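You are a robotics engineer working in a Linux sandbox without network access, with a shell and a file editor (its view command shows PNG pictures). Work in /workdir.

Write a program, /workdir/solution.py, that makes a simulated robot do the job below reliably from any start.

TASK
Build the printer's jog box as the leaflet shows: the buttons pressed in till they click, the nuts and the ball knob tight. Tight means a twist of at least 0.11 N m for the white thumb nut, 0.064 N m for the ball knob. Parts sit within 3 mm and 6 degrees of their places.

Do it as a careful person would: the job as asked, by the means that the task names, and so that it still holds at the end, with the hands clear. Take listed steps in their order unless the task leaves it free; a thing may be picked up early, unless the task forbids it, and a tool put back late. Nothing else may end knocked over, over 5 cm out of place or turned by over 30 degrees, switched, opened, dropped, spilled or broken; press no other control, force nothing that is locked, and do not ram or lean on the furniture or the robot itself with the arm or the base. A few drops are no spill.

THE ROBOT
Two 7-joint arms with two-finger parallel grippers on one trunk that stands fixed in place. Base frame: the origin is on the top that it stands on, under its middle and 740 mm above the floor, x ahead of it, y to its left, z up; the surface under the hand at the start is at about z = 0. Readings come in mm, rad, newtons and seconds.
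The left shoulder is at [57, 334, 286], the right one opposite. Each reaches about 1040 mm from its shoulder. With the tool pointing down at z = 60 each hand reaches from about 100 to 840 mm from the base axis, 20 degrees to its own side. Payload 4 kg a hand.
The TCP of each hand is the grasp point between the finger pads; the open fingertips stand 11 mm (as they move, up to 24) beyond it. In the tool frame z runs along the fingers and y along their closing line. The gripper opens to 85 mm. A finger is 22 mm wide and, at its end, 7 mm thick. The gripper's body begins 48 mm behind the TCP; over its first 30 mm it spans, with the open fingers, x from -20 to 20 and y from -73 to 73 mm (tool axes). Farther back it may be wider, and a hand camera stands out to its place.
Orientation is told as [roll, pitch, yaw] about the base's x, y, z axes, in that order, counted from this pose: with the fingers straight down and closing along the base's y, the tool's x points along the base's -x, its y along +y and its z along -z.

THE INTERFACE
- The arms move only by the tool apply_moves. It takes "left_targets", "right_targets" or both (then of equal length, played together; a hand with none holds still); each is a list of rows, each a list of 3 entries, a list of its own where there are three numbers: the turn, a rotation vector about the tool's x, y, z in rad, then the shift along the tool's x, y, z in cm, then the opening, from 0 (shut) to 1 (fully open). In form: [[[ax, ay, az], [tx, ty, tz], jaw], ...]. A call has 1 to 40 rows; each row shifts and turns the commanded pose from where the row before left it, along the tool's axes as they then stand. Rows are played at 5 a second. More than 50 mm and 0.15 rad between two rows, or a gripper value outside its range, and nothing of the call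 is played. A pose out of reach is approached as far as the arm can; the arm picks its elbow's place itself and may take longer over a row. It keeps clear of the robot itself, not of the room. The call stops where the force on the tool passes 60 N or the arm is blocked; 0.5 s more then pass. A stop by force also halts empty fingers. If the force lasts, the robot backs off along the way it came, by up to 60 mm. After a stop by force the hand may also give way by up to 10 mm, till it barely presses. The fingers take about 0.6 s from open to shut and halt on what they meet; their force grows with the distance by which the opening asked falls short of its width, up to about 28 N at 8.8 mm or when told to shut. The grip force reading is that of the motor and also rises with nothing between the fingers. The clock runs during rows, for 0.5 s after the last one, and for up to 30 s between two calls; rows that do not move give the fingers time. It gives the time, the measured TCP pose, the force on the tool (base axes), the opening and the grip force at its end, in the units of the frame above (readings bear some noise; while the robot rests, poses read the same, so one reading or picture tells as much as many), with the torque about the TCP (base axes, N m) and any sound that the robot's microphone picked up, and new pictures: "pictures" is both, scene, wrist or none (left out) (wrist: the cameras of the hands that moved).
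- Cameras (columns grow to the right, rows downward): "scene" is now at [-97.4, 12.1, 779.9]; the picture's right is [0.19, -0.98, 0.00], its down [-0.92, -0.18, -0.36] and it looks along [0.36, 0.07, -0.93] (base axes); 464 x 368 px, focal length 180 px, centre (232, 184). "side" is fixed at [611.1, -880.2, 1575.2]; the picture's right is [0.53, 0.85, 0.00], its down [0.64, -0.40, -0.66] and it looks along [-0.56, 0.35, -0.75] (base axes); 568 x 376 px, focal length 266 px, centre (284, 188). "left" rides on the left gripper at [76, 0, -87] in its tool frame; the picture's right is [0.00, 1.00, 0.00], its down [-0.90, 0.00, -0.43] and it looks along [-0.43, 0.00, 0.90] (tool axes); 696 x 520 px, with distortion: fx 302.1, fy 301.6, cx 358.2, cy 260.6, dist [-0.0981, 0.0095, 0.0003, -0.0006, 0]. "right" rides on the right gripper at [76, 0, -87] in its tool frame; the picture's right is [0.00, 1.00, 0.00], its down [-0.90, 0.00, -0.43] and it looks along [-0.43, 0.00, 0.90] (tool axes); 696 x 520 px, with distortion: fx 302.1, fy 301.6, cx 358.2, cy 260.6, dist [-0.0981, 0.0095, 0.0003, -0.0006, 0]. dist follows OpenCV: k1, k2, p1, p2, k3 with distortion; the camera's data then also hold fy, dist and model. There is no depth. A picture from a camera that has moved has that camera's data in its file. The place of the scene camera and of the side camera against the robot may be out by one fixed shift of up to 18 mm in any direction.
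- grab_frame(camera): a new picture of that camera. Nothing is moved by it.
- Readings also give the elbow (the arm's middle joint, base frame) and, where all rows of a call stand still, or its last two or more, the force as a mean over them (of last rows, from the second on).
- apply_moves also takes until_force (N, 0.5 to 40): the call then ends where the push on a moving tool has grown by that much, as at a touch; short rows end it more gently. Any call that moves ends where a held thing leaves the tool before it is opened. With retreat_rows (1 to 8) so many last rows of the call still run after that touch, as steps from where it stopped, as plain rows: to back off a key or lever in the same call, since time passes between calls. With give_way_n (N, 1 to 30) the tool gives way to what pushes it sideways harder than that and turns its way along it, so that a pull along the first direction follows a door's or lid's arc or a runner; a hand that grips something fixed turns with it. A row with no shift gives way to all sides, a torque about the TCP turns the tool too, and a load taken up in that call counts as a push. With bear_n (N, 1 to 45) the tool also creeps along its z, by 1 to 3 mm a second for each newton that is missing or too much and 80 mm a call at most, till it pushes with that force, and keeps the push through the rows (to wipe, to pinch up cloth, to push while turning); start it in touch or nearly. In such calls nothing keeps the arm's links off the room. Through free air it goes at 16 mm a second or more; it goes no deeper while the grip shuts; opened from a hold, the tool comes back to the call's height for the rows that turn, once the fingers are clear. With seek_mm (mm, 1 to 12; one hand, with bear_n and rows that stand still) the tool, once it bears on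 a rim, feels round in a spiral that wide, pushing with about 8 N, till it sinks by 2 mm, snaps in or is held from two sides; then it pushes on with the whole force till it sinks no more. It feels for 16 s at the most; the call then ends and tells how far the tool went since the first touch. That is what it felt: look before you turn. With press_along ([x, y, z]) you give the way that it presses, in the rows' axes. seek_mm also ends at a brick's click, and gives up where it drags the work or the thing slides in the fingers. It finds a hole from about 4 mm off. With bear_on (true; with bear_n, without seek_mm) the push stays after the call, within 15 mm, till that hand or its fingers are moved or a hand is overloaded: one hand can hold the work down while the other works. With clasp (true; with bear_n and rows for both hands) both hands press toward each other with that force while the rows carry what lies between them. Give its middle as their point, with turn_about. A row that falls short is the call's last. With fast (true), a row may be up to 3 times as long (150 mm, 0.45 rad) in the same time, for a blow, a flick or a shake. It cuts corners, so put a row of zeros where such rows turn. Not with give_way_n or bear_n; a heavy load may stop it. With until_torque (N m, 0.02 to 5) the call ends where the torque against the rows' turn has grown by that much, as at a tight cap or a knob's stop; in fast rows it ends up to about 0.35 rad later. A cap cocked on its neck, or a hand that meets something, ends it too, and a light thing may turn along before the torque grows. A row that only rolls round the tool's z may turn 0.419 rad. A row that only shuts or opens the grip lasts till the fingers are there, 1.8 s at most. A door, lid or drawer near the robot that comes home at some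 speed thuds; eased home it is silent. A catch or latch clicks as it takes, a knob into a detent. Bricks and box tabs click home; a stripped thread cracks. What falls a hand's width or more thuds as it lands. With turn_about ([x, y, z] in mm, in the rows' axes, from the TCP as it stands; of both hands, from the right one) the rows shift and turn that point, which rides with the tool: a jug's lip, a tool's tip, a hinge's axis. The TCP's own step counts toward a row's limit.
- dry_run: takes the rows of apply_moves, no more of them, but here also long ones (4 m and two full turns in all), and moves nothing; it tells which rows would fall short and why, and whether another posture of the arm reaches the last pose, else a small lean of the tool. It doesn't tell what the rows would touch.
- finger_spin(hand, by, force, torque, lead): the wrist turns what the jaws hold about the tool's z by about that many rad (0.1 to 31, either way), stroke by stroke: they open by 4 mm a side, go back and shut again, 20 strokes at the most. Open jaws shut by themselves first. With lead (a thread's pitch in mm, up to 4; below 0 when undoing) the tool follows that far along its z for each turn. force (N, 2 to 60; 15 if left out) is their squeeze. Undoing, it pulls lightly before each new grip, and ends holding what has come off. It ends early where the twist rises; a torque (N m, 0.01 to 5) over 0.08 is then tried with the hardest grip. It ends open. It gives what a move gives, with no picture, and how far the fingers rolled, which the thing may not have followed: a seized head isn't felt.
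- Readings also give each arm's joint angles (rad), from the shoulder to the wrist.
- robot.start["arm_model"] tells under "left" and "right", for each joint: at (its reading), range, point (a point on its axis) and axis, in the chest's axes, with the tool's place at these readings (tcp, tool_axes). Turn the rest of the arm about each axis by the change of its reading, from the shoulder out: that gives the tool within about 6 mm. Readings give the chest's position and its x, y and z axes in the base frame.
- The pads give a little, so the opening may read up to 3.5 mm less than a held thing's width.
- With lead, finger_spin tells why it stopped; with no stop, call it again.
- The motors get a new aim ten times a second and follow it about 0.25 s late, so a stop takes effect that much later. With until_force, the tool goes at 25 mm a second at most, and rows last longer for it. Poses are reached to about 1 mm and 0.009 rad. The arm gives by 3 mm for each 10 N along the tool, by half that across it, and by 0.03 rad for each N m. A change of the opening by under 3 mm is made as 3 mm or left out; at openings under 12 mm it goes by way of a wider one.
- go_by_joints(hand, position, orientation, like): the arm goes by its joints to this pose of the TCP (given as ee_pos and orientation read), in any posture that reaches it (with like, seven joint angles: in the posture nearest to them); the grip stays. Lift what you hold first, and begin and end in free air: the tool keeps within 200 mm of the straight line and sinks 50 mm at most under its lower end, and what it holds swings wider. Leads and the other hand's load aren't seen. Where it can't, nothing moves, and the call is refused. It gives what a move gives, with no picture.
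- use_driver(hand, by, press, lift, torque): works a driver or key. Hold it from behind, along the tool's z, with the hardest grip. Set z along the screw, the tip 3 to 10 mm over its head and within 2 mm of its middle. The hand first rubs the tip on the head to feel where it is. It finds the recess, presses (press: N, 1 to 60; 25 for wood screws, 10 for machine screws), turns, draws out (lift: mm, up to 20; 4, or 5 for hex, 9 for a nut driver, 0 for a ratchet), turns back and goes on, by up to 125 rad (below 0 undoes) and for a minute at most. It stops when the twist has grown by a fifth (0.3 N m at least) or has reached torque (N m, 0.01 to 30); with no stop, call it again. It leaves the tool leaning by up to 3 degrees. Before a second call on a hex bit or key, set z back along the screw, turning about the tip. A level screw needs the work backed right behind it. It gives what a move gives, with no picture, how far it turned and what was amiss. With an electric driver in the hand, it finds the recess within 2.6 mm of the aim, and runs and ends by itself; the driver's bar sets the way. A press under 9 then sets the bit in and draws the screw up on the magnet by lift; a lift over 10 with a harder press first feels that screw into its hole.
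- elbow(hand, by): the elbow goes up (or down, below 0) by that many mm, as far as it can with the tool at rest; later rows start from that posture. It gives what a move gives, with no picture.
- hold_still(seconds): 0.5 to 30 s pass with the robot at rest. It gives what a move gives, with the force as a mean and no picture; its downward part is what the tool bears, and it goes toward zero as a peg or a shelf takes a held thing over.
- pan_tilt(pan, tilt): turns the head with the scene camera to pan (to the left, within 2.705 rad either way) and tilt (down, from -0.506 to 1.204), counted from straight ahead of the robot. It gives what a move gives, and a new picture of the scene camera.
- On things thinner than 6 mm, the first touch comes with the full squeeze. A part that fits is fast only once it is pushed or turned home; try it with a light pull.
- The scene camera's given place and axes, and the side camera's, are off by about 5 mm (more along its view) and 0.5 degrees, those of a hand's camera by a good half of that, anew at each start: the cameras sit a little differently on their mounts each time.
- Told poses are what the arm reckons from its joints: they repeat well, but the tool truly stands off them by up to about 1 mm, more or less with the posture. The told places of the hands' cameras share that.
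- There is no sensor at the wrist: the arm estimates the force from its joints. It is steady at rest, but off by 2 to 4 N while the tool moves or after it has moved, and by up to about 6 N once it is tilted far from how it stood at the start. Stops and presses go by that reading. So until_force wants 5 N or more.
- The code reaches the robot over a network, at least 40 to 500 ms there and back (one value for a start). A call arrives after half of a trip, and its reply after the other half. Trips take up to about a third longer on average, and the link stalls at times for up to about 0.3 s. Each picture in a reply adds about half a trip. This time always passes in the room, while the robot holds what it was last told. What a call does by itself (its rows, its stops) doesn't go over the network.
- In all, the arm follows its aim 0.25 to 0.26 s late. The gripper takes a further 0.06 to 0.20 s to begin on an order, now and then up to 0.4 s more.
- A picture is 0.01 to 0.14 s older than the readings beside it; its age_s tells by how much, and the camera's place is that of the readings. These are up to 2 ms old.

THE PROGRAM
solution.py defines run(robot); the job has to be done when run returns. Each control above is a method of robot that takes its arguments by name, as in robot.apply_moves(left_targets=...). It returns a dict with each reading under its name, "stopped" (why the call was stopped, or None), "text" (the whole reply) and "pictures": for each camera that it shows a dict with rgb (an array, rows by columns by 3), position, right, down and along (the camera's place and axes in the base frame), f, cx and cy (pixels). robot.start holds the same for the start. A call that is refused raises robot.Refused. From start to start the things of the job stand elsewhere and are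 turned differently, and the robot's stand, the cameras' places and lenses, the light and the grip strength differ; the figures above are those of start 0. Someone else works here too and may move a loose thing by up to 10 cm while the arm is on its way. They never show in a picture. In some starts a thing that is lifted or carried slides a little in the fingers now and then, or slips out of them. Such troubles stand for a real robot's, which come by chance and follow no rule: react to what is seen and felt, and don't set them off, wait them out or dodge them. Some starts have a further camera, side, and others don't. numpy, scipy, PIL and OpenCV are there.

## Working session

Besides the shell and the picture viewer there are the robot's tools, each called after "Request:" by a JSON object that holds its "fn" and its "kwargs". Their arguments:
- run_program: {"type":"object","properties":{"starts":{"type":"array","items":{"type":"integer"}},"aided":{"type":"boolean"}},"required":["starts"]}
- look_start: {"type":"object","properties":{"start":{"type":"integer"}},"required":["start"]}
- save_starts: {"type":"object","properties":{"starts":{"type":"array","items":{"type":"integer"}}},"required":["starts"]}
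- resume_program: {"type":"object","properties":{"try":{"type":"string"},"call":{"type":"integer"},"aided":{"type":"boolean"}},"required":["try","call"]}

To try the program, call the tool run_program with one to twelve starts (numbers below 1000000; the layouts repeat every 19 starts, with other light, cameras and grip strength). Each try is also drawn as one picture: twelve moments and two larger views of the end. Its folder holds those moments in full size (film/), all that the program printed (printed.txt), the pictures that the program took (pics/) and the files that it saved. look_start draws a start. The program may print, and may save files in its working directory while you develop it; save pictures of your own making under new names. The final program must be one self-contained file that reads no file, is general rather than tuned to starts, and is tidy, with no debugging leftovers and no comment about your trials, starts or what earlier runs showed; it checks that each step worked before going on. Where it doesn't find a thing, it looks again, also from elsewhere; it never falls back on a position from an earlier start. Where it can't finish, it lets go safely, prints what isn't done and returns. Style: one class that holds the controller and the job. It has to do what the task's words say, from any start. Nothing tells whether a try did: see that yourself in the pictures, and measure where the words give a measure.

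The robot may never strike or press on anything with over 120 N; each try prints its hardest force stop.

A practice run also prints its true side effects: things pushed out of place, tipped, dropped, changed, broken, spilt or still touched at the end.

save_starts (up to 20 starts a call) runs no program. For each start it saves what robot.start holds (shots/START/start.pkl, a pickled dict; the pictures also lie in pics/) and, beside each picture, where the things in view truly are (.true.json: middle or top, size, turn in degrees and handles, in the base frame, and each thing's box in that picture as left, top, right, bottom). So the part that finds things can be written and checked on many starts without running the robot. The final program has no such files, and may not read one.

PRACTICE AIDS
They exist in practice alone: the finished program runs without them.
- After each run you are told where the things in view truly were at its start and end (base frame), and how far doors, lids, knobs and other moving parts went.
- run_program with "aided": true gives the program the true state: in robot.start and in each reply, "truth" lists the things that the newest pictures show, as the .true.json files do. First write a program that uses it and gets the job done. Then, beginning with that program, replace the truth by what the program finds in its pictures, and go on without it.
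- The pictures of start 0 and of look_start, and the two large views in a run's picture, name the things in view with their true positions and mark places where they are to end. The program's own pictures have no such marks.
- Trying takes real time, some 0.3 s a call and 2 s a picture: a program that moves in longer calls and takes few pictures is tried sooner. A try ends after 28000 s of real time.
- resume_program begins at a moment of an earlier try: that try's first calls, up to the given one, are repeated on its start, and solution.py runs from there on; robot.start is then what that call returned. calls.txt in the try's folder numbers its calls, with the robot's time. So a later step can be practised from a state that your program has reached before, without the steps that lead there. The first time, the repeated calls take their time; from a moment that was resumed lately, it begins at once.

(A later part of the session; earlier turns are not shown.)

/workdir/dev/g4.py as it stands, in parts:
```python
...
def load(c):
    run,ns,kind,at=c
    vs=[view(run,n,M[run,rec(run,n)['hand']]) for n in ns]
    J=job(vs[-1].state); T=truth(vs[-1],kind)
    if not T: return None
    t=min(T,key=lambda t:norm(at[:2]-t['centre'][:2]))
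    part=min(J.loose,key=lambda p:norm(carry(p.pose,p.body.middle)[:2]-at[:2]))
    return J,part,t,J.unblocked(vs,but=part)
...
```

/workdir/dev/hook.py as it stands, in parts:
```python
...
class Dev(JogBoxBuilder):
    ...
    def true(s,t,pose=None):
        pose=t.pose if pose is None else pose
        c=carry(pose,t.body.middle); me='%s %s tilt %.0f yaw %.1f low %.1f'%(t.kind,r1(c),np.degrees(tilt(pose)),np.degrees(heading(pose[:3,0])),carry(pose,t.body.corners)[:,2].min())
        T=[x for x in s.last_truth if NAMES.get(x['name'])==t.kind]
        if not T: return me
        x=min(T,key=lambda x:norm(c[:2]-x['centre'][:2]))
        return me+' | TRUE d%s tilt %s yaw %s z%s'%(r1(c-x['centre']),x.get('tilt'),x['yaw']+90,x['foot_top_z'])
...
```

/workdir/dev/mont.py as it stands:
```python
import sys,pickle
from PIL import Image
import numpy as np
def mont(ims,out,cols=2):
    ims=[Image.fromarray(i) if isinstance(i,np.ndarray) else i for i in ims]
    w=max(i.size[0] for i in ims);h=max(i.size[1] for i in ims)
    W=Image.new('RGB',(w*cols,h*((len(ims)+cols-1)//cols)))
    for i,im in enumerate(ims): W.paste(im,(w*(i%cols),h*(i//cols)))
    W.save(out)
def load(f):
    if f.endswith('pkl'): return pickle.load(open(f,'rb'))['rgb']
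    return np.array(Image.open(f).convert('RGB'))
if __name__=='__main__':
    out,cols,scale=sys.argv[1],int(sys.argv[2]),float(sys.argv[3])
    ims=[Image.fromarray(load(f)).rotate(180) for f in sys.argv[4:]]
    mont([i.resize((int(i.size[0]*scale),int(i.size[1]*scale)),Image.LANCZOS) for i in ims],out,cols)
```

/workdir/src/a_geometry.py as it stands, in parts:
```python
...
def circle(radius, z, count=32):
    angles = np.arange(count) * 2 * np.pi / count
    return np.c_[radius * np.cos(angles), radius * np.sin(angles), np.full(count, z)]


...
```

```bash
cd /workdir; cat src/a_geometry.py src/b_parts.py; cat dev/hook.py dev/build.py dev/sm.sh dev/lg.sh
```

```text
"""Builds the printer's jog box with two arms and their hand cameras.

Lengths are in mm and angles in rad. A pose is a 4 x 4 matrix in the base frame.
"""
import itertools
from types import SimpleNamespace as Record

import cv2
import numpy as np
from scipy.spatial.transform import Rotation, Slerp

X, Y, Z = np.eye(3)
GOLDEN = (np.sqrt(5) - 1) / 2
YAWS = np.arange(12) * np.pi / 6


# ---------------------------------------------------------------- poses

def frame(position=(0, 0, 0), axes=np.eye(3)):
    """A pose, or a stack of them."""
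    pose = np.zeros(np.broadcast_shapes(np.shape(position)[:-1], np.shape(axes)[:-2]) + (4, 4))
    pose[..., :3, :3], pose[..., :3, 3], pose[..., 3, 3] = axes, position, 1
    return pose


def turn(vector):
    return Rotation.from_rotvec(vector).as_matrix()


def offset(numbers):
    """The pose for a shift and a rotation vector."""
    return frame(numbers[:3], turn(numbers[3:6]))


def turn_between(before, after):
    """Rotation vector, in base axes, from one set of axes to another."""
    return Rotation.from_matrix(after[:3, :3] @ before[:3, :3].T).as_rotvec()


def carry(pose, points):
    """Points given in the frame of a pose, or of each in a stack of poses, as they stand outside it."""
    shift = pose[:3, 3] if pose.ndim == 2 else pose[:, None, :3, 3]
    return np.asarray(points, float) @ np.swapaxes(pose[..., :3, :3], -1, -2) + shift


def nudge(pose, shift=(0, 0, 0), spin=(0, 0, 0), pivot=(0, 0, 0)):
    """The pose shifted, and turned about a point of its own, in base axes."""
    axes = turn(spin) @ pose[..., :3, :3]
    return frame(pose[..., :3, 3] + shift + (pose[..., :3, :3] - axes) @ pivot, axes)


def invert(pose):
    return np.linalg.inv(pose)


def tilt(pose):
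    return np.arccos(np.clip(pose[..., 2, 2], -1, 1))


def norm(vectors):
    return np.linalg.norm(vectors, axis=-1)


def unit(vectors):
    return vectors / np.maximum(norm(vectors), 1e-9)[..., None]


def wrap(angle, period=2 * np.pi):
    return (angle + period / 2) % period - period / 2


def heading(vector):
    return np.arctan2(vector[1], vector[0])


def angle_between(a, b):
    return np.arccos(np.clip(unit(a) @ unit(b), -1, 1))


def swing(a, b):
    """Shortest rotation vector that takes direction a to direction b."""
    axis = np.cross(a, b)
    return unit(axis if norm(axis) > 1e-9 else np.cross(a, [0.6, 0.8, 0.1])) * angle_between(a, b)


# ---------------------------------------------------------------- shapes

def loft(rings, paint, at=(0, 0, 0), drawn=True):
    """A convex solid through stacked, anticlockwise rings of points."""
    rings = np.asarray(rings, float) + at
    ahead = np.roll(rings, -1, axis=1)
    sides = unit(np.cross(ahead[1:] - rings[:-1], rings[1:] - ahead[:-1]))
    cap = np.broadcast_to(Z, rings[:1].shape)
    faces = np.concatenate([-cap, sides, cap])
    edges = [np.concatenate([a.reshape(-1, 3), b.reshape(-1, 3)]) for a, b in (
        (rings, rings[:-1]), (ahead, rings[1:]),
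        (faces[:-1], sides), (faces[1:], np.roll(sides, 1, axis=1)))]
    normals = np.concatenate([[-Z, Z], sides.reshape(-1, 3)])
    anchors = np.concatenate([[rings[0, 0], rings[-1, 0]], rings[:-1].reshape(-1, 3)])
    middles = np.broadcast_to(rings.mean(1, keepdims=True), rings.shape)
    skin, skin_ahead = (np.concatenate([middles[:1], r, middles[-1:]]) for r in (rings, ahead))
    quads = np.stack([skin[:-1], skin_ahead[:-1], skin[1:], skin_ahead[1:], faces], 2).reshape(-1, 5, 3)
    return Record(edges=np.stack(edges, 1)[:len(edges[0]) * drawn], paint=paint,
                  planes=np.c_[normals, -(normals * anchors).sum(1)], corners=rings.reshape(-1, 3),
                  triangles=np.concatenate([quads[:, [0, 1, 2, 4]], quads[:, [3, 1, 2, 4]]]))


def circle(radius, z, count=32):
    angles = np.arange(count) * 2 * np.pi / count
    return np.c_[radius * np.cos(angles), radius * np.sin(angles), np.full(count, z)]


def oblong(half_x, half_y, z, radius=0.0):
    if not radius:
        return np.array([[half_x, half_y, z], [-half_x, half_y, z], [-half_x, -half_y, z], [half_x, -half_y, z]])
    angles = (np.arange(4)[:, None] + np.linspace(0, 1, 4)) * np.pi / 2
    arcs = radius * np.stack([np.cos(angles), np.sin(angles), 0 * angles], -1)
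    return (oblong(half_x - radius, half_y - radius, z)[:, None] + arcs).reshape(-1, 3)


def lathe(profile, paint, at=(0, 0, 0), count=32):
    return loft([circle(radius, z, count) for radius, z in profile], paint, at)


def block(half_x, half_y, low, high, paint, at=(0, 0, 0), drawn=True):
    return loft([oblong(half_x, half_y, low), oblong(half_x, half_y, high)], paint, at, drawn)


def pillow(half_x, half_y, low, high, radius, paint, at=(0, 0, 0)):
    """A block with all its edges rounded."""
    steps = [(radius * (1 - np.sin(a)), radius * (1 - np.cos(a))) for a in np.linspace(0.2, np.pi / 2, 4)]
    levels = [(d, low + h) for d, h in steps] + [(d, high - h) for d, h in steps[::-1]]
    return loft([oblong(half_x - d, half_y - d, z, radius - d) for d, z in levels], paint, at)


def mark(ring, at=(0, 0, 0), facing=Z):
    """A closed line on a flat face."""
    ring = ring + at
    normal = np.broadcast_to(facing, ring.shape)
    return np.stack([ring, np.roll(ring, -1, axis=0), normal, normal], 1)


def directions(count):
    """Unit vectors spread evenly over the sphere."""
    z, around = np.linspace(1, -1, count), np.arange(count) * GOLDEN * 2 * np.pi
    return np.c_[np.sqrt(1 - z * z) * np.cos(around), np.sqrt(1 - z * z) * np.sin(around), z]


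SIGHTS = directions(80)


def scatter(solids, count):
    """Spots spread evenly over the solids, with their normals and paints, and the area of each."""
    triangles = np.concatenate([solid.triangles for solid in solids])
    paints = np.concatenate([[solid.paint] * len(solid.triangles) for solid in solids])
    corner, one, other, normal = triangles.transpose(1, 0, 2)
    area = norm(np.cross(one - corner, other - corner)) / 2
    share = (np.arange(count) + 0.5) * area.sum() / count
    which = np.searchsorted(np.cumsum(area), share)
    out = np.sqrt((np.cumsum(area)[which] - share) / area[which])[:, None]
    across = (np.arange(count) * GOLDEN % 1)[:, None]
    spots = corner[which] * (1 - out) + out * (one[which] * across + other[which] * (1 - across))
    return spots, normal[which], paints[which], area.sum() / count


def surface(solids, count):
    """Spots on the outside of the solids, with the area that each shows from every direction."""
    spots, normals, paints, area = scatter(solids, count)
    shown = []
    for way in SIGHTS:
        enter, leave = ray_depths(solids, spots + 0.2 * normals, np.broadcast_to(way, spots.shape))
        shown.append(~((enter < leave) & (leave > 0)).any(0))
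    used = (np.array(shown) & (SIGHTS @ normals.T > 0)).any(0)
    return Record(spots=spots[used], normals=normals[used], paints=paints[used],
                  shown=np.array(shown)[:, used] * area)


def shape(solids, marks=(), spots=600):
    """Edges are stored as rows of: start, end, and the normals of the two faces that meet there."""
    edges = np.concatenate([solid.edges for solid in solids] + list(marks))
    bend = (edges[:, 2] * edges[:, 3]).sum(1)
    painted = np.arange(len(edges)) >= len(edges) - sum(map(len, marks))
    corners = np.concatenate([solid.corners for solid in solids])
    middle = (corners.min(0) + corners.max(0)) / 2
    return Record(solids=solids, edges=edges, sharp=(bend < 0.75) | painted, corners=corners,
                  middle=middle, radius=norm(corners - middle).max(), skin=surface(solids, spots))


def ray_depths(solids, starts, ways, inset=0.0):
    """For each solid and ray, where the ray enters and leaves it; it misses if it leaves first."""
    enter, leave = [], []
    for solid in solids:
        height = starts @ solid.planes[:, :3].T + solid.planes[:, 3] + inset
        slope = ways @ solid.planes[:, :3].T
        cross = -height / np.where(abs(slope) < 1e-9, 1e-9, slope)
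        enter.append(np.where(slope < -1e-9, cross, -np.inf).max(1))
        leave.append(np.where(slope >= -1e-9, cross, np.inf).min(1))
    return np.array(enter), np.array(leave)


# ---------------------------------------------------------------- the kit
# Each thing's origin is the middle of its underside. The case and the panel are long along y.

BOARD_TOP, REST_TOP = 8.0, 20.0
CASE_FLOOR, RIB_TOP, CASE_RIM, PANEL_TOP, STUD_TOP, SHAFT_TOP = 4.0, 12.0, 46.0, 51.0, 57.0, 82.0
BAYS = {'radio': (-64, 24, 13), 'battery': (-8, 23, 17), 'joystick': (60, 21, 21)}
STUDS = [(51, -96), (-51, 96)]
HOLES = [('white button', -34, 0), ('green button', -34, -41), ('yellow button', -34, -82),
         ('black button', 14, -41), ('black button', 14, -82), ('stop button', 14, 2)]


def case_solids():
    solids = [block(64, 109, 0, CASE_FLOOR - 0.1, 'white', drawn=False)]
    for side in (-1, 1):
        solids += [pillow(1.51, 104, 0, CASE_RIM, 1.5, 'white', (side * 63.5, 0, 0)),
                   pillow(59, 1.51, 0, CASE_RIM, 1.5, 'white', (0, side * 108.5, 0))]
        for y, half_x, half_y in BAYS.values():
            solids.append(block(half_x + 3.7, 1.5, CASE_FLOOR, RIB_TOP, 'white', (0, y + side * (half_y + 2.2), 0)))
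            solids += [block(1.5, (half_y - 8.3) / 2, CASE_FLOOR, RIB_TOP, 'white',
                             (side * (half_x + 2.2), y + end * (half_y + 9.7) / 2, 0)) for end in (-1, 1)]
    solids += [lathe([(8, CASE_FLOOR), (8, CASE_RIM)], 'white', (x, y, 0), 20) for x, y in STUDS]
    return solids + stud_solids()


def stud_solids():
    return [lathe([(3, CASE_RIM), (3, STUD_TOP - 1), (2, STUD_TOP)], 'metal', (x, y, 0), 12) for x, y in STUDS]


def panel_shape():
    holes = [(x, y, 12.3) for _, x, y in HOLES] + [(x, y, 3.3) for x, y in STUDS] + [(0, BAYS['joystick'][0], 10)]
    return shape([block(65, 110, 0, 5, 'blue'), pillow(7.3, 29, 2, 24.6, 2, 'blue', (55.6, 0, 0))],
                 [mark(circle(radius, 5), (x, y, 0)) for x, y, radius in holes])


def joystick_shape():
    tabs = [block(2 + 5 * abs(y), 2 + 5 * abs(x), 27, 28.3, 'cyan', (18.5 * x, 18.5 * y, 0))
            for x, y in ((1, 0), (-1, 0), (0, 1), (0, -1))]
    return shape([pillow(21, 21, 0, 28, 1.5, 'black'), lathe([(16, 28), (16, 34)], 'black'),
                  lathe([(4.5, 34), (4.5, 72)], 'metal', count=16),
                  lathe([(3, 72), (3, 78)], 'metal', count=16)] + tabs)


def battery_shape():
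    return shape([pillow(22.9, 8.3, 0, 17, 5, 'teal', (0, side * 8.5, 0)) for side in (-1, 1)]
                 + [block(8, 17, -0.05, 17.05, 'white', drawn=False)])


def radio_shape():
    return shape([block(23.8, 12.8, 0, 9, 'black'), block(23.83, 12.83, 8, 9.05, 'red', drawn=False),
                  block(10, 8, 9, 13, 'metal')]
                 + [lathe([(2.9, 9), (2.9, 14.5)], 'blue', (side * 17, 0, 0), 12) for side in (-1, 1)])


def nut_shape():
    return shape([lathe([(7, 0), (10.5, 2.6)], 'white'), lathe([(11.6, 2.6), (11.6, 13.6)], 'white'),
                  loft([circle(6, 13), circle(6, 14.2)], 'brass', drawn=False)],
                 [mark(circle(6, 14.2)), mark(circle(3.3, 13.6)), mark(circle(3.3, 0), facing=-Z)])


def ball_shape():
    return shape([lathe([(16.8 * np.cos(a), 14.5 + 16.8 * np.sin(a)) for a in np.linspace(-1.04, 1.45, 16)], 'orange')])


def collar_shape():
    return shape([lathe([(16, 0), (16, 8), (8, 12)], 'black')], [mark(circle(5, 12))])


def button_shape(paint):
    return shape([lathe([(11.6, 0), (11.6, 18.5)], paint), lathe([(14, 18.5), (14, 23.3)], paint),
                  lathe([(10, 23.3), (10, 27), (5, 28.5)], paint)])


def stop_shape():
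    return shape([lathe([(11.6, 0), (11.6, 29)], 'black'), lathe([(14, 18.5), (14, 23.3)], 'yellow'),
                  lathe([(15.4, 29), (15.4, 37.5), (8, 40.5)], 'red')])


def board_shape():
    """The parts board, with the two rests for the panel and its peg."""
    rests = [block(47, 4, BOARD_TOP, REST_TOP, 'white', (67, y, 0), drawn=False) for y in (175, 325)]
    peg = loft([circle(4, BOARD_TOP, 8), circle(4, REST_TOP, 8)], 'white', (43, -320, 0), drawn=False)
    return shape([block(145, 370, 0, BOARD_TOP, 'board'), peg] + rests, spots=1500)


def leaflet_shape():
    """The easel: a sheet that leans back from its foot, which is the origin."""
    rings = [oblong(half, 210, z) + (185 - half) * X for half, z in ((92.5, 0), (0.5, 265))]
    return shape([loft(rings, 'print')], spots=1500)


def kit_shapes():
    shapes = {'board': board_shape(), 'leaflet': leaflet_shape(),
              'case': shape(case_solids(), spots=1200), 'panel': panel_shape(), 'joystick': joystick_shape(),
              'battery': battery_shape(), 'radio': radio_shape(), 'nut': nut_shape(), 'ball': ball_shape(),
              'collar': collar_shape(), 'stop button': stop_shape()}
    shapes.update({paint + ' button': button_shape(paint) for paint in ('white', 'green', 'yellow', 'black')})
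    return shapes


# ---------------------------------------------------------------- the hand

OPEN = 85.0
EYE = np.array([76.0, 0, -87])


def fingertip(width):
    """How far the fingertips stand beyond the TCP at an opening."""
    return np.interp(width, [12, 25, 40, 55, 70, 85], [24.3, 24, 22.4, 20, 15.9, 10.8])


def finger_solids(width):
    tip, gap = fingertip(width), width / 2
    sections = [(19.5, 6, 64 + width / 16, -80), (19.5, gap + 1, gap + 32, tip - 58), (15, gap + 1, gap + 30, tip - 46),
                (11, gap, gap + 14, tip - 36), (11, gap, gap + 7, tip)]
    solids = [block(37, 43, -140, -64, 'black')]
    for side in (-1, 1):
        rings = [oblong(half, (outer - inner) / 2, z) + side * (outer + inner) / 2 * Y
                 for half, inner, outer, z in sections]
        solids += [loft(pair, 'black') for pair in zip(rings, rings[1:])]
    return solids


def hand_probes(*widths):
    """Points all over the hand at these openings, in the tool frame, with a margin round its bulk."""
    bulk = [block(64, 50, -176, -66, 'black', (41, 0, 0)), block(20, 46, -116, -74, 'black', (-40, 0, 0)),
            lathe([(52, -360), (52, -140)], 'white', count=12)]
    fingers = [finger_solids(width) for width in widths]
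    return np.concatenate([scatter(bulk, 700)[0]] + [scatter(solids, 700)[0] for solids in fingers]
                          + [solid.corners for solid in sum(fingers, bulk)])


# ================================================================ DEV HOOKS
import pickle, time, traceback, base64, zlib, os
NAMES={'ball knob':'ball','battery block':'battery','black push button':'black button','dust collar':'collar','green push button':'green button','jog box case':'case','joystick unit':'joystick','radio module':'radio','stop button':'stop button','white push button':'white button','white thumb nut':'nut','yellow push button':'yellow button','button panel':'panel','jog box leaflet':'leaflet','jog box parts board':'board'}
LOG=open('log.txt','w')
def r1(a,n=1): return np.round(np.asarray(a,float),n).tolist()
def slim(t):
    return t and {k:v for k,v in vars(t).items() if k not in('body','views')}
class Dev(JogBoxBuilder):
    def __init__(s,robot):
        s.n=OPTS.get('n0',0); s.truth={}; s.depth=0; s.t0=time.time(); s.last_truth=[]
        super().__init__(robot)
    def say(s,*a):
        print('%4d %6.1f %4.0f %s '%(s.n,s.readings['t'],time.time()-s.t0,s.hand[0])+' '*s.depth+' '.join(str(x) for x in a),file=LOG,flush=True)
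    def state(s):
        return dict(hand=s.hand,opening=dict(s.opening),mounts=dict(s.mounts),gains=dict(s.gains),blanks=list(s.blanks),n=s.n,
            board=slim(s.board),leaflet=slim(s.leaflet),case=slim(s.case),loose=[slim(t) for t in s.loose],fitted=[slim(t) for t in s.fitted],
            held=next((i for i,t in enumerate(s.loose) if t is s.held),None),readings={k:v for k,v in s.readings.items() if k not in('pictures','arm_model')})
    def restore(s,d):
        mk=lambda t:t and Record(body=s.shapes[t['kind']],**t)
        for k in('hand','opening','mounts','gains','blanks','n'): setattr(s,k,d[k])
        for k in('board','leaflet','case'): setattr(s,k,mk(d[k]))
        s.loose=[mk(t) for t in d['loose']]; s.fitted=[mk(t) for t in d['fitted']]; s.held=None if d['held'] is None else s.loose[d['held']]
        s.readings=d['readings']
    def call(s,control,**k):
        s.n+=1
        r=super().call(control,**k)
        if r.get('truth'): s.last_truth=r['truth']
        if control=='dry_run' and 'short' in r['text']: s.say('DRY',r['text'][:200].replace('\n',' | '))
        if control=='finger_spin': s.say('spin',{a:b for a,b in r.items() if not a.startswith(('left','right','chest','head','text','pictures','truth'))},r[s.hand+'_ee_pos'],r[s.hand+'_orientation'])
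        if control=='apply_moves':
            o={a:b for a,b in k.items() if 'targets' not in a}
            ex=[l for l in r['text'].split('\n') if l.startswith(('heard','the '))]
            if o or r['stopped'] or ex or OPTS.get('verbose'): s.say('mv',len(k[s.hand+'_targets']),o,r[s.hand+'_ee_pos'],r[s.hand+'_orientation'],'F',r[s.hand+'_ft_force'],'w',r[s.hand+'_grip_width'],(r['stopped'] or '')[:75],*ex)
        return r
    def look(s):
        v=super().look(); v.n=s.n
        pickle.dump(dict(n=s.n,hand=v.hand,tool=v.tool,width=v.width,truth=s.last_truth,state=s.state()),open('v%04d.pkl'%s.n,'wb'))
        return v
    def true(s,t,pose=None):
        pose=t.pose if pose is None else pose
        c=carry(pose,t.body.middle); me='%s %s tilt %.0f yaw %.1f low %.1f'%(t.kind,r1(c),np.degrees(tilt(pose)),np.degrees(heading(pose[:3,0])),carry(pose,t.body.corners)[:,2].min())
        T=[x for x in s.last_truth if NAMES.get(x['name'])==t.kind]
        if not T: return me
        x=min(T,key=lambda x:norm(c[:2]-x['centre'][:2]))
        return me+' | TRUE d%s tilt %s yaw %s z%s'%(r1(c-x['centre']),x.get('tilt'),x['yaw']+90,x['foot_top_z'])
    def settle(s,goal,points=np.zeros((1,3))):
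        n=s.n; super().settle(goal,points); s.say('settle',s.n-n,r1(carry(s.tool(),points)-carry(goal,points),2))
    def take_stock(s):
        super().take_stock()
        for h in SIDES: s.say('mount',h,r1(s.mounts[h][:3],2),r1(s.mounts[h][3:]*1e3))
    def list_parts(s,views):
        super().list_parts(views)
        for t in s.things(): s.say(' list',s.true(t))
    def examine(s,part):
        ok=super().examine(part); s.say('examined',ok,s.true(part),'like %.2f'%likeness(part.body,part.pose,part.views) if hasattr(part,'views') else ''); return ok
    def grasp(s,part,grip):
        s.say('grasp lean %.0f'%np.degrees(lean(part.pose@grip)),'rel %.0f'%np.degrees(lean(grip)),'open',s.opening[s.hand],'q',s.readings[s.hand+'_joint angles'],'pred %.2f'%posture(s.hand,s.tool())[0])
        try: super().grasp(part,grip)
        finally: s.say('grasped',s.true(part),'w',s.width())
    def sight_part(s,view,*a):
        g=invert(s.held.grip); super().sight_part(view,*a)
        s.say('held',s.true(s.held,s.held_pose()),'slid',r1((invert(s.held.grip)-g)[:3,3],2),r1(turn_between(g,invert(s.held.grip))*1e3,0),'like %.2f'%likeness(s.held.body,s.held_pose(),[changed(view,blockers=[])]))
    def sight_case(s,view,slack):
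        c0=s.case.pose; c=super().sight_case(view,slack); b,seat=s.landmark()
        if c is None: s.say('case LOST',s.true(s.case))
        else: s.say('case',r1(c[:3,3],2),'moved',r1((c-c0)[:2,3],2),s.true(s.case).split('yaw',1)[1],'sup %.2f'%edge_support(b,c@seat,[view]))
        return c
    def sight_shaft(s,view,case):
        r=super().sight_shaft(view,case); s.say('shaft',r1(r,2)); return r
    def enter(s,part,seat,case):
        s.pecks=0; s.aim=(part,seat); ok=super().enter(part,seat,case); s.say('ENTER',part.kind,ok,'pecks',s.pecks); s.aim=None; return ok
    def lower(s,*a,**k):
        r=super().lower(*a,**k)
        if getattr(s,'aim',None):
            s.pecks+=1; d=invert(s.case.pose@s.aim[1])@s.held_pose(); e=s.tool()[:3,:3].T@(s.held_pose()-s.case.pose@s.aim[1])[:3,3]
            s.say('peck',s.pecks,'tool xy',r1(e[:2],2),'yaw',r1(heading(d[:3,0])*1e3,0),'over entry',r1(d[2,3]+s.aim[1][2,3]-KINDS[s.aim[0].kind].entry))
        return r
    def press(s,part):
        r=super().press(part); s.say('press',part.kind,r1(r[0]),r[1]); return r
    def screw(s,part):
        super().screw(part)
    def do_step(s,kind,x,y):
        pickle.dump(s.state(),open('step%02d.pkl'%len(s.fitted),'wb'))
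        s.say('==== STEP',len(s.fitted),kind)
        super().do_step(kind,x,y)
    def let_go(s):
        t=traceback.format_exc().strip(); s.say('SETBACK',t.split('\n')[-1] if 'RuntimeError:' in t else t); super().let_go()
    def stand_up(s,part):
        s.say('stand_up',part.kind); super().stand_up(part)

def run(robot):
    d=Dev(robot)
    try:
        if 'state' in OPTS: d.restore(min(pickle.loads(zlib.decompress(base64.b64decode(OPTS['state']))),key=lambda b:abs(b['readings']['t']-robot.start['t'])))
        else: d.take_stock()
        if OPTS.get('mode')=='tidy':
            for part in list(d.loose):
                try:
                    if d.examine(part) and part.kind!='panel' and (tilt(part.pose)>1e-3 or min(norm((part.pose[:3,3]-shoulder(h))[:2]) for h in SIDES)<150):
                        d.stand_up(part); d.examine(part)
                except RuntimeError as e: print(part.kind,e); d.let_go()
        else:
            home=d.case.pose
            for step in STEPS[len(d.fitted):OPTS.get('until',99)]: d.do_step(*step)
            if len(d.fitted)==len(STEPS):
                d.say('put_back',r1(home[:2,3]),r1(d.case.pose[:2,3])); d.put_back(home); d.look_round(d.case,1); d.say('final',d.true(d.case))
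        d.park()
    except Exception:
        d.say(traceback.format_exc()); print(traceback.format_exc()[-600:])
    d.say('END')
"""build.py final | build.py key=value ... (dev build); state=path embeds a step state"""
import sys,glob,base64,zlib,pickle
src=''.join(open(f).read() for f in sorted(glob.glob('/workdir/src/[a-z]_*.py')))
if sys.argv[1:]!=['final']:
    O={}
    for a in sys.argv[1:]:
        k,v=a.split('=')
        if k=='state':
            b=[pickle.load(open(f,'rb')) for f in v.split(',')]; print('resume at call',[d['n'] for d in b])
            for d in b: d['readings']={k:x for k,x in d['readings'].items() if k not in('truth','text')}
            v=base64.b64encode(zlib.compress(pickle.dumps(b))).decode()
        elif v.lstrip('-').isdigit(): v=int(v)
        O[k]=v
    src+='\nOPTS=%r\n'%O+open('/workdir/dev/hook.py').read()
compile(src,'solution.py','exec'); open('/workdir/solution.py','w').write(src); print(len(src.splitlines()),'lines')
#!/bin/bash
# summary of runs: sm.sh 013
for r in /workdir/runs/$1*; do echo "## $(basename $r) $(tail -1 $r/log.txt | awk '{print "calls",$1,"t",$2,"real",$3,$5}')"
echo "  pecks: $(grep ENTER $r/log.txt | sed -E 's/.*ENTER (...)[a-z ]* (T|F)[a-z]* pecks /\1:\2/' | sed 's/:T/:/' | paste -sd' ')"
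echo "  press: $(grep ' press ' $r/log.txt | sed -E 's/.* press (...)[a-z ]* ([-0-9.]+) (T|F).*/\1\2\3/' | paste -sd' ')"
echo "  stand_up: $(grep -E "^ *[0-9]+ .* stand_up [a-z]" $r/log.txt | sed -E 's/^ *([0-9]+) .*stand_up /\1:/' | paste -sd,)"
grep -E "^ *[0-9]+ .*(SETBACK|LOST|Error|examined False|put_back|final)" $r/log.txt | sed -E "s/^ *([0-9]+) +[0-9.]+ +[0-9]+ /  \1 /; s/RuntimeError: //; s/, /,/g" | cut -c1-150 | head -${N:-12}; done
#!/bin/bash
# lg.sh run from to : compact log
awk -v a=${2:-0} -v b=${3:-99999} '$1+0>=a && $1+0<=b' /workdir/runs/$1/log.txt | grep -v " list " | sed -E "s/^ *([0-9]+) +[0-9.]+ +[0-9]+ /\1 /; s/stopped in row ([0-9]+) \((left|right) hand\): the force on the tool changed.*[a-z] ?(heard.*)?$/STOP\1 \3/; s/\{'until_force': ([0-9]+)\}/uf\1/; s/, /,/g; s/ low [0-9.-]+//; s/ q \[[^]]*\] pred.*//" | cut -c1-${W:-170}
```

```bash
cd /workdir; ls runs/013_start22 | grep -v '^v0' | head -30; ls runs/013_start22/film; cat runs/013_start22/printed.txt | head; dev/sm.sh 013; tail -25 runs/013_start22/log.txt | cut -c1-260; ls shots | head -30
```

```text
calls.txt
film
film.png
log.txt
pics
printed.txt
solution.py
step00.pkl
step01.pkl
step02.pkl
step03.pkl
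step04.pkl
00_0s.png
01_25s.png
02_47s.png
03_75s.png
04_110s.png
05_133s.png
06_167s.png
07_204s.png
08_258s.png
09_324s.png
10_380s.png
11_451s.png
battery: the part is no longer there
nut: stopped in row 38 (left hand): the arm was blocked (forearm on something outside); the commanded pose is now the measured one
^^^
  File "solution.py", line 974, in back_off
    self.move(self.tool() @ frame(-distance * Z))
    ~~~~~~~~~^^^^^^^^^^^^^^^^^^^^^^^^^^^^^^^^^^^^
  File "solution.py", line 971, in move
    self.play(paced([self.tool(), goal], stride, eased=not options), **options)
    ~~~~~~~~~^^^^^^^^^^^^^^^^^^^^^^^^^^^^^^^^^^^^^^^^^^^^^^^^^^^^^^^^^^^^^^^^^^
  File "solution.py", line 968, in play
## 013_start22 calls 285 t 451.0 real 549 END
  pecks: rad:1 bat:1 joy:1 pan:1
  press: rad0.6F bat-0.7F joy-0.9F
  stand_up: 60:radio,113:battery,259:nut,281:nut
  140 r SETBACK the part is no longer there
  283 l SETBACK stopped in row 38 (left hand): the arm was blocked (forearm on something outside); the commanded pose is now the measured one
## 013_start26 calls 810 t 1450.1 real 2374 END
  pecks: rad:2 bat:1 joy:1 pan:1 nut:1 nut:1 whi:1
  press: rad0.1F bat-0.3F joy-0.4F nut-0.6F nut-0.5F whi-0.2T
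  stand_up: 60:radio,121:battery,246:nut,268:nut,419:green button,469:green button,519:green button,600:green button,644:green button,718:green button,770:green button
  461 r SETBACK there is no way to take hold of the part
  509 l SETBACK there is no way to take hold of the part
  560 l SETBACK there is no way to take hold of the part
  634 l SETBACK there is no way to take hold of the part
  684 l SETBACK there is no way to take hold of the part
  760 l SETBACK there is no way to take hold of the part
  808 l SETBACK there is no way to take hold of the part
## 013_start31 calls 412 t 1001.2 real 1598 END
  pecks: rad:1 bat:1 joy:1 pan:1 nut:1 nut:1 whi:1
  press: rad-0.2F bat-0.5F joy-1.0F nut-0.5F nut-0.5F whi-0.2T
  stand_up: 60:radio,124:battery,247:nut,386:green button
  85 r SETBACK the part is no longer there
  404 l SETBACK there is no way for the arm
  406 l SETBACK there is no way for the arm
  408 l SETBACK there is no way for the arm
  410 l SETBACK there is no way for the arm
## 013_start37 calls 583 t 1525.0 real 2268 END
  pecks: rad:1 bat:4 joy:1 pan:1 nut:1 nut:1 whi:3
  press: rad0.2F bat-0.4F joy-0.7F nut-0.5F nut-0.6F whi-0.3T
  stand_up: 60:radio,158:radio,171:radio,279:joystick,483:white button,544:green button
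  94 r SETBACK the part slipped out of the fingers
  111 r examined False radio [324.6,-14.5,111.4] tilt 0 yaw -179.9 low 104.1 | TRUE d[55.6,-6.5,84.4] tilt 0 yaw -35.0 z[20.0,34.0] like 0.00
  163 r SETBACK the part is no longer there
  577 l SETBACK there is no way for the arm
  581 l SETBACK there is no way for the arm
    for step in STEPS[len(d.fitted):OPTS.get('until',99)]: d.do_step(*step)
                                                           ~~~~~~~~~^^^^^^^
  File "solution.py", line 1676, in do_step
    super().do_step(kind,x,y)
    ~~~~~~~~~~~~~~~^^^^^^^^^^
  File "solution.py", line 1538, in do_step
    self.let_go()
    ~~~~~~~~~~~^^
  File "solution.py", line 1678, in let_go
    t=traceback.format_exc().strip(); s.say('SETBACK',t.split('\n')[-1] if 'RuntimeError:' in t else t); super().let_go()
                                                                                                         ~~~~~~~~~~~~~~^^
  File "solution.py", line 1355, in let_go
    self.back_off(40)
    ~~~~~~~~~~~~~^^^^
  File "solution.py", line 974, in back_off
    self.move(self.tool() @ frame(-distance * Z))
    ~~~~~~~~~^^^^^^^^^^^^^^^^^^^^^^^^^^^^^^^^^^^^
  File "solution.py", line 971, in move
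    self.play(paced([self.tool(), goal], stride, eased=not options), **options)
    ~~~~~~~~~^^^^^^^^^^^^^^^^^^^^^^^^^^^^^^^^^^^^^^^^^^^^^^^^^^^^^^^^^^^^^^^^^^
  File "solution.py", line 968, in play
    raise RuntimeError(self.readings['stopped'] or 'the arm fell short')
RuntimeError: stopped in row 2 (left hand): the arm was blocked (forearm on something outside); the commanded pose is now the measured one

 285  451.0  549 l END
0
1
10
11
12
13
14
15
16
17
18
2
3
4
5
6
7
8
9
```

View /workdir/runs/013_start22/film/11_451s.png

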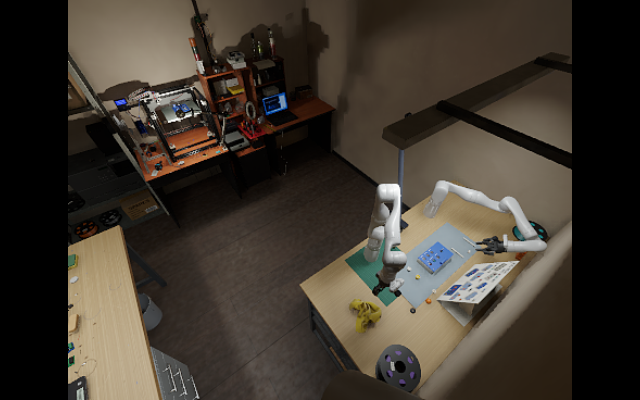

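View /workdir/start0/pics/000_side.png

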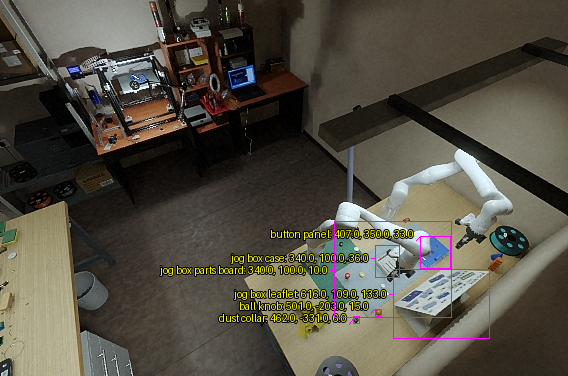

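```bash
cd /workdir; dev/lg.sh 013_start22 255 285 | head -30; python - <<'E'
import pickle,numpy as np
d=pickle.load(open('shots/3/start.pkl','rb'))
print(d.keys())
import json
print(json.dumps(d['arm_model']['left'],default=lambda a:np.asarray(a).tolist()))
print(d['left_joint angles'],d['left_elbow'],d['chest position'])
E
ls shots/3 shots/3/pics
```

```text
259 l examined True nut [498.7,46.0,12.4] tilt 89 yaw -52.2 | TRUE d[-0.3,-0.0,0.4] tilt 90 yaw 181.0 z[-3.0,26.0] like 0.25
259 l stand_up nut
261 l grasp lean 11 rel 100 open 37.4
267 l settle 5 [[0.89,0.03,0.09]]
268 l mv 3 uf8 [502.3,46.8,27.1] [0.009,0.213,-3.105] F [0.2,0.1,0.5] w 37.5 
270 l grasped nut [498.8,46.3,12.8] tilt 88 yaw -8.8 | TRUE d[-0.2,0.3,-13.2] tilt 90 yaw 181.0 z[11.0,41.0] w 23.2
273 l mv 10 uf6 [454.5,246.2,35.9] [0.0,0.184,-2.623] F [0.5,1.2,1.7] w 23.2 STOP9 
281 l examined True nut [450.4,244.1,19.6] tilt 89 yaw 114.6 | TRUE d[-0.6,0.1,-0.4] tilt 90 yaw 209.0 z[5.0,34.0] like 0.24
281 l stand_up nut
283 l mv 40 {} [479.9,263.8,103.1] [0.079,1.014,0.598] F [-2.2,-2.3,0.7] w 37.5 stopped in row 38 (left hand): the arm was blocked (forearm on something ou the left forea
283 l SETBACK RuntimeError: stopped in row 38 (left hand): the arm was blocked (forearm on something outside); the commanded pose is now the measured one
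284 l mv 1 {} [479.7,264.2,103.0] [0.077,1.014,0.595] F [-1.7,-2.4,0.9] w 47.6  the left forearm leant on something,up to 31 N
285 l mv 5 {} [478.2,265.1,103.9] [0.079,1.018,0.59] F [-1.4,-2.6,0.0] w 47.6 stopped in row 2 (left hand): the arm was blocked (forearm on something out the left forearm
285 l Traceback (most recent call last):
285 l END
dict_keys(['stopped', 'text', 't', 'left_ee_pos', 'left_orientation', 'left_ft_force', 'left_moment', 'left_grip_width', 'left_grasp_force', 'left_joint angles', 'left_elbow', 'right_ee_pos', 'right_orientation', 'right_ft_force', 'right_moment', 'right_grip_width', 'right_grasp_force', 'right_joint angles', 'right_elbow', 'chest position', 'chest axes', 'pictures', 'arm_model'])
{"at": [0.27175, 0.04084, -0.27384, 1.65771, 0.01169, 1.44548, 2.59286], "range": [[-3.05433, 3.05433], [-2.19911, 2.19911], [-3.05433, 3.05433], [0.03491, 2.53073], [-3.05433, 3.05433], [-2.04204, 2.04204], [-3.05433, 3.05433]], "point": [[60.0, 330.0, -128.3], [61.4, 335.2, 0.0], [71.4, 339.0, 210.2], [76.4, 331.3, 420.5], [249.7, 218.3, 394.3], [339.4, 163.5, 381.0], [339.2, 163.5, 213.5]], "axis": [[0.0, 0.0, -1.0], [0.2684, 0.9633, 0.0], [0.0394, -0.011, 0.9992], [0.5187, 0.8549, -0.0111], [0.8474, -0.5158, -0.126], [0.52, 0.8541, 0.0006], [-0.0006, 0.0011, -1.0]], "slides": [false, false, false, false, false, false, false], "tcp": [339.1, 163.7, 71.5], "tool_axes": [[-1.0, -0.0019, 0.0006], [-0.0019, 1.0, 0.0011], [-0.0006, 0.0011, -1.0]]}
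[0.272, 0.04, -0.274, 1.658, 0.012, 1.445, 2.594] [75.9, 331.0, 706.0] [0.0, 0.1, 285.7]
shots/3:
pics
start.pkl

shots/3/pics:
000_left.json
000_left.png
000_left.true.json
000_right.json
000_right.png
000_right.true.json
000_scene.json
000_scene.png
000_scene.true.json
000_side.json
000_side.png
000_side.true.json
```

```bash
cd /workdir; tail -4 runs/013_start22/calls.txt | cut -c1-400; grep -n "^ 283" runs/013_start22/log.txt | cut -c1-500; cat dev/vis.py | head -50; python - <<'E'
import pickle,numpy as np,json
for s in range(19):
    d=pickle.load(open(f'shots/{s}/start.pkl','rb'))
    T={}
    import glob
    for f in glob.glob(f'shots/{s}/pics/*.true.json'):
        j=json.load(open(f))
        for t in (j if isinstance(j,list) else j.get('things',j)):
            T[t['name']]=t
    if s==0: print(T.keys())
    g=lambda n:np.round(T[n]['centre'][:2]).astype(int).tolist() if n in T else None
    print(s,list(d['pictures']),g('jog box case'),g('jog box leaflet'),{n:g(n) for n in T if not any(k in n for k in('jog','button','nut','ball','battery','collar','joystick','radio'))})
E
```

```text
282 441.0 s dry_run
283 449.1 s apply_moves
284 450.1 s apply_moves
285 451.0 s apply_moves
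113: 283  437.6  547 l mv 40 {} [479.9, 263.8, 103.1] [0.079, 1.014, 0.598] F [-2.2, -2.3, 0.7] w 37.5 stopped in row 38 (left hand): the arm was blocked (forearm on something ou the left forearm leant on something, up to 54 N
114: 283  449.1  547 l SETBACK RuntimeError: stopped in row 38 (left hand): the arm was blocked (forearm on something outside); the commanded pose is now the measured one
import sys,pickle,os,glob,time
sys.path.insert(0,os.path.dirname(__file__))
from mont import *
for _f in sorted(glob.glob('/workdir/src/[a-f]_*.py')): exec(compile(open(_f).read(),_f,'exec'))
N={'ball knob':'ball','battery block':'battery','black push button':'black button','dust collar':'collar','green push button':'green button','jog box case':'case','joystick unit':'joystick','radio module':'radio','stop button':'stop button','white push button':'white button','white thumb nut':'nut','yellow push button':'yellow button','button panel':'panel','jog box leaflet':'leaflet','jog box parts board':'board'}
def tpose(t): return frame([*t['centre'][:2],t['foot_top_z'][0]],turn([0,0,np.radians(t['yaw']+90)]))
def raw(f):
    d=pickle.load(open(f,'rb')); v=make_view(d,d.get('hand'),frame(*d['tool']),d['width']); v.rgb=d['rgb']; v.truth=d.get('truth'); return v
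def load_views(fs,mount=np.zeros(6),gains=None):
    vs=[raw(f) for f in fs]
    if gains is None: gains=white_balance(vs)
    for v in vs: adjust(v,mount,gains); v.gains=gains
    return vs
def mounted(v,m):
    w=changed(v,pose=v.told@frame(m[:3],turn(m[3:6])))
    if len(m)>6: w.focal=v.focal*(1+m[6])
    return w
def draw(items,size=450,pad=1.25,v=None):
    v=v or items[0][2]; lines=[contour(*it,most=500) for it in items]
    P=np.concatenate([project(v,carry(it[1],it[0].corners)) for it in items]); c=(P.min(0)+P.max(0))/2; r=(P.max(0)-P.min(0)).max()/2*pad
    k=size/(2*r); M=np.array([[-k,0,size/2+k*c[0]],[0,-k,size/2+k*c[1]]])
    im=cv2.warpAffine(v.rgb if hasattr(v,'rgb') else v.smooth.astype(np.uint8),M,(size,size),flags=cv2.INTER_CUBIC)
    for l in lines:
        for p,o in zip(l.pixels,l.outer):
            q=M@[*p,1]; cv2.circle(im,(int(q[0]*16),int(q[1]*16)),12,(255,0,255) if o else (0,255,0),-1,cv2.LINE_AA,4)
    return im
def resid(it,reach=2):
    l=contour(*it); o,w=nearest_edges(it[2],l,reach); g=w>0.5
    return len(o),round(g.mean(),2),round(float(np.median(abs(o[g]))),2)
PC=dict(board=(110,130,150),wood=(150,120,80),mat=(30,90,70),white=(255,255,255),black=(0,0,0),blue=(0,0,255),teal=(0,220,220),green=(0,255,0),yellow=(255,255,0),orange=(255,128,0),red=(255,0,0))
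def paintmap(v):
    rest=1-sum(s/255 for s in v.shares.values())
    im=sum((s/255)[...,None]*np.array(PC[k]) for k,s in v.shares.items())+rest[...,None]*[255,0,255]
    return (im*v.clear[...,None]+(1-v.clear[...,None])*60).astype(np.uint8)[::-1,::-1]
def ortho(v,c,z,hx,hy,res=0.25,grid=10):
    Xs,Ys=np.meshgrid(np.arange(hx,-hx-1e-6,-res),np.arange(hy,-hy-1e-6,-res),indexing='ij')
    uv=project(v,np.stack([Xs+c[0],Ys+c[1],Xs*0+z],-1)).astype(np.float32)
    im=cv2.remap(v.rgb,uv[...,0],uv[...,1],cv2.INTER_CUBIC)
    if grid:
        for x in range(-int(hx//grid)*grid,int(hx)+1,grid):
            for y in range(-int(hy//grid)*grid,int(hy)+1,grid):
                cv2.circle(im,(int((hy-y)/res),int((hx-x)/res)),2 if x and y else 3,(255,0,0) if x and y else (0,0,255),-1)
    return im
dict_keys(['joystick unit', 'battery block', 'button panel', 'dust collar', 'white thumb nut', 'ball knob', 'white push button', 'green push button', 'yellow push button', 'black push button', 'stop button', 'jog box leaflet', 'jog box case', 'jog box parts board'])
0 ['scene', 'right', 'left', 'side'] [340, 100] [616, 109] {}
1 ['scene', 'right', 'left', 'side'] [340, 100] None {'trial print': [680, 600], 'printed cone': [660, 680]}
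2 ['scene', 'right', 'left', 'side'] [340, 50] [610, -35] {}
3 ['scene', 'right', 'left', 'side'] [340, 0] [624, -12] {}
4 ['scene', 'right', 'left', 'side'] [340, 0] [618, 40] {}
5 ['scene', 'right', 'left', 'side'] [340, -50] [620, -47] {}
6 ['scene', 'right', 'left', 'side'] [340, 0] [612, 52] {}
7 ['scene', 'right', 'left', 'side'] [290, 50] [573, 23] {}
8 ['scene', 'right', 'left', 'side'] [340, 0] [619, -39] {}
9 ['scene', 'right', 'left', 'side'] [340, 0] [623, -4] {}
10 ['scene', 'right', 'left', 'side'] [340, 100] [616, 133] {'trial print': [680, 600], 'printed cone': [660, 680]}
11 ['scene', 'right', 'left', 'side'] [340, 0] [622, 32] {}
12 ['scene', 'right', 'left', 'side'] [340, 0] [628, 12] {}
13 ['scene', 'right', 'left', 'side'] [340, 100] [630, 100] {}
14 ['scene', 'right', 'left', 'side'] [340, 100] [625, 104] {}
15 ['scene', 'right', 'left', 'side'] [340, 100] [629, 127] {'trial print': [680, 600]}
16 ['scene', 'right', 'left', 'side'] [290, 50] [569, 55] {}
17 ['scene', 'right', 'left', 'side'] [340, 0] [621, 37] {}
18 ['scene', 'right', 'left', 'side'] [290, 50] [569, 53] {}
```

```bash
cd /workdir; rm -f /tmp/a.png; python - <<'E'
import pickle,numpy as np,cv2
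ims=[]
for s in (3,7,0):
    d=pickle.load(open(f'shots/{s}/start.pkl','rb'))
    p=d['pictures']['side']
    xs=np.arange(1000,-300,-3.);ys=np.arange(1000,-1000,-3.)
    X,Y=np.meshgrid(xs,ys,indexing='ij')
    P=np.stack([X,Y,0*X],-1)-p['position']
    z=P@np.array(p['along']);u=P@np.array(p['right'])/z*p['f']+p['cx'];v=P@np.array(p['down'])/z*p['f']+p['cy']
    im=cv2.remap(np.asarray(p['rgb']),u.astype('f4'),v.astype('f4'),cv2.INTER_CUBIC)
    for x in range(-200,1000,100):
        for y in range(-900,1000,100):
            cv2.circle(im,(int((1000-y)/3),int((1000-x)/3)),2 if x%500 or y%500 else 4,(255,0,0),-1)
    ims.append(im)
cv2.imwrite('/tmp/a.png',np.hstack(ims[:2])[...,::-1])
E
```

```text
(no output)
```

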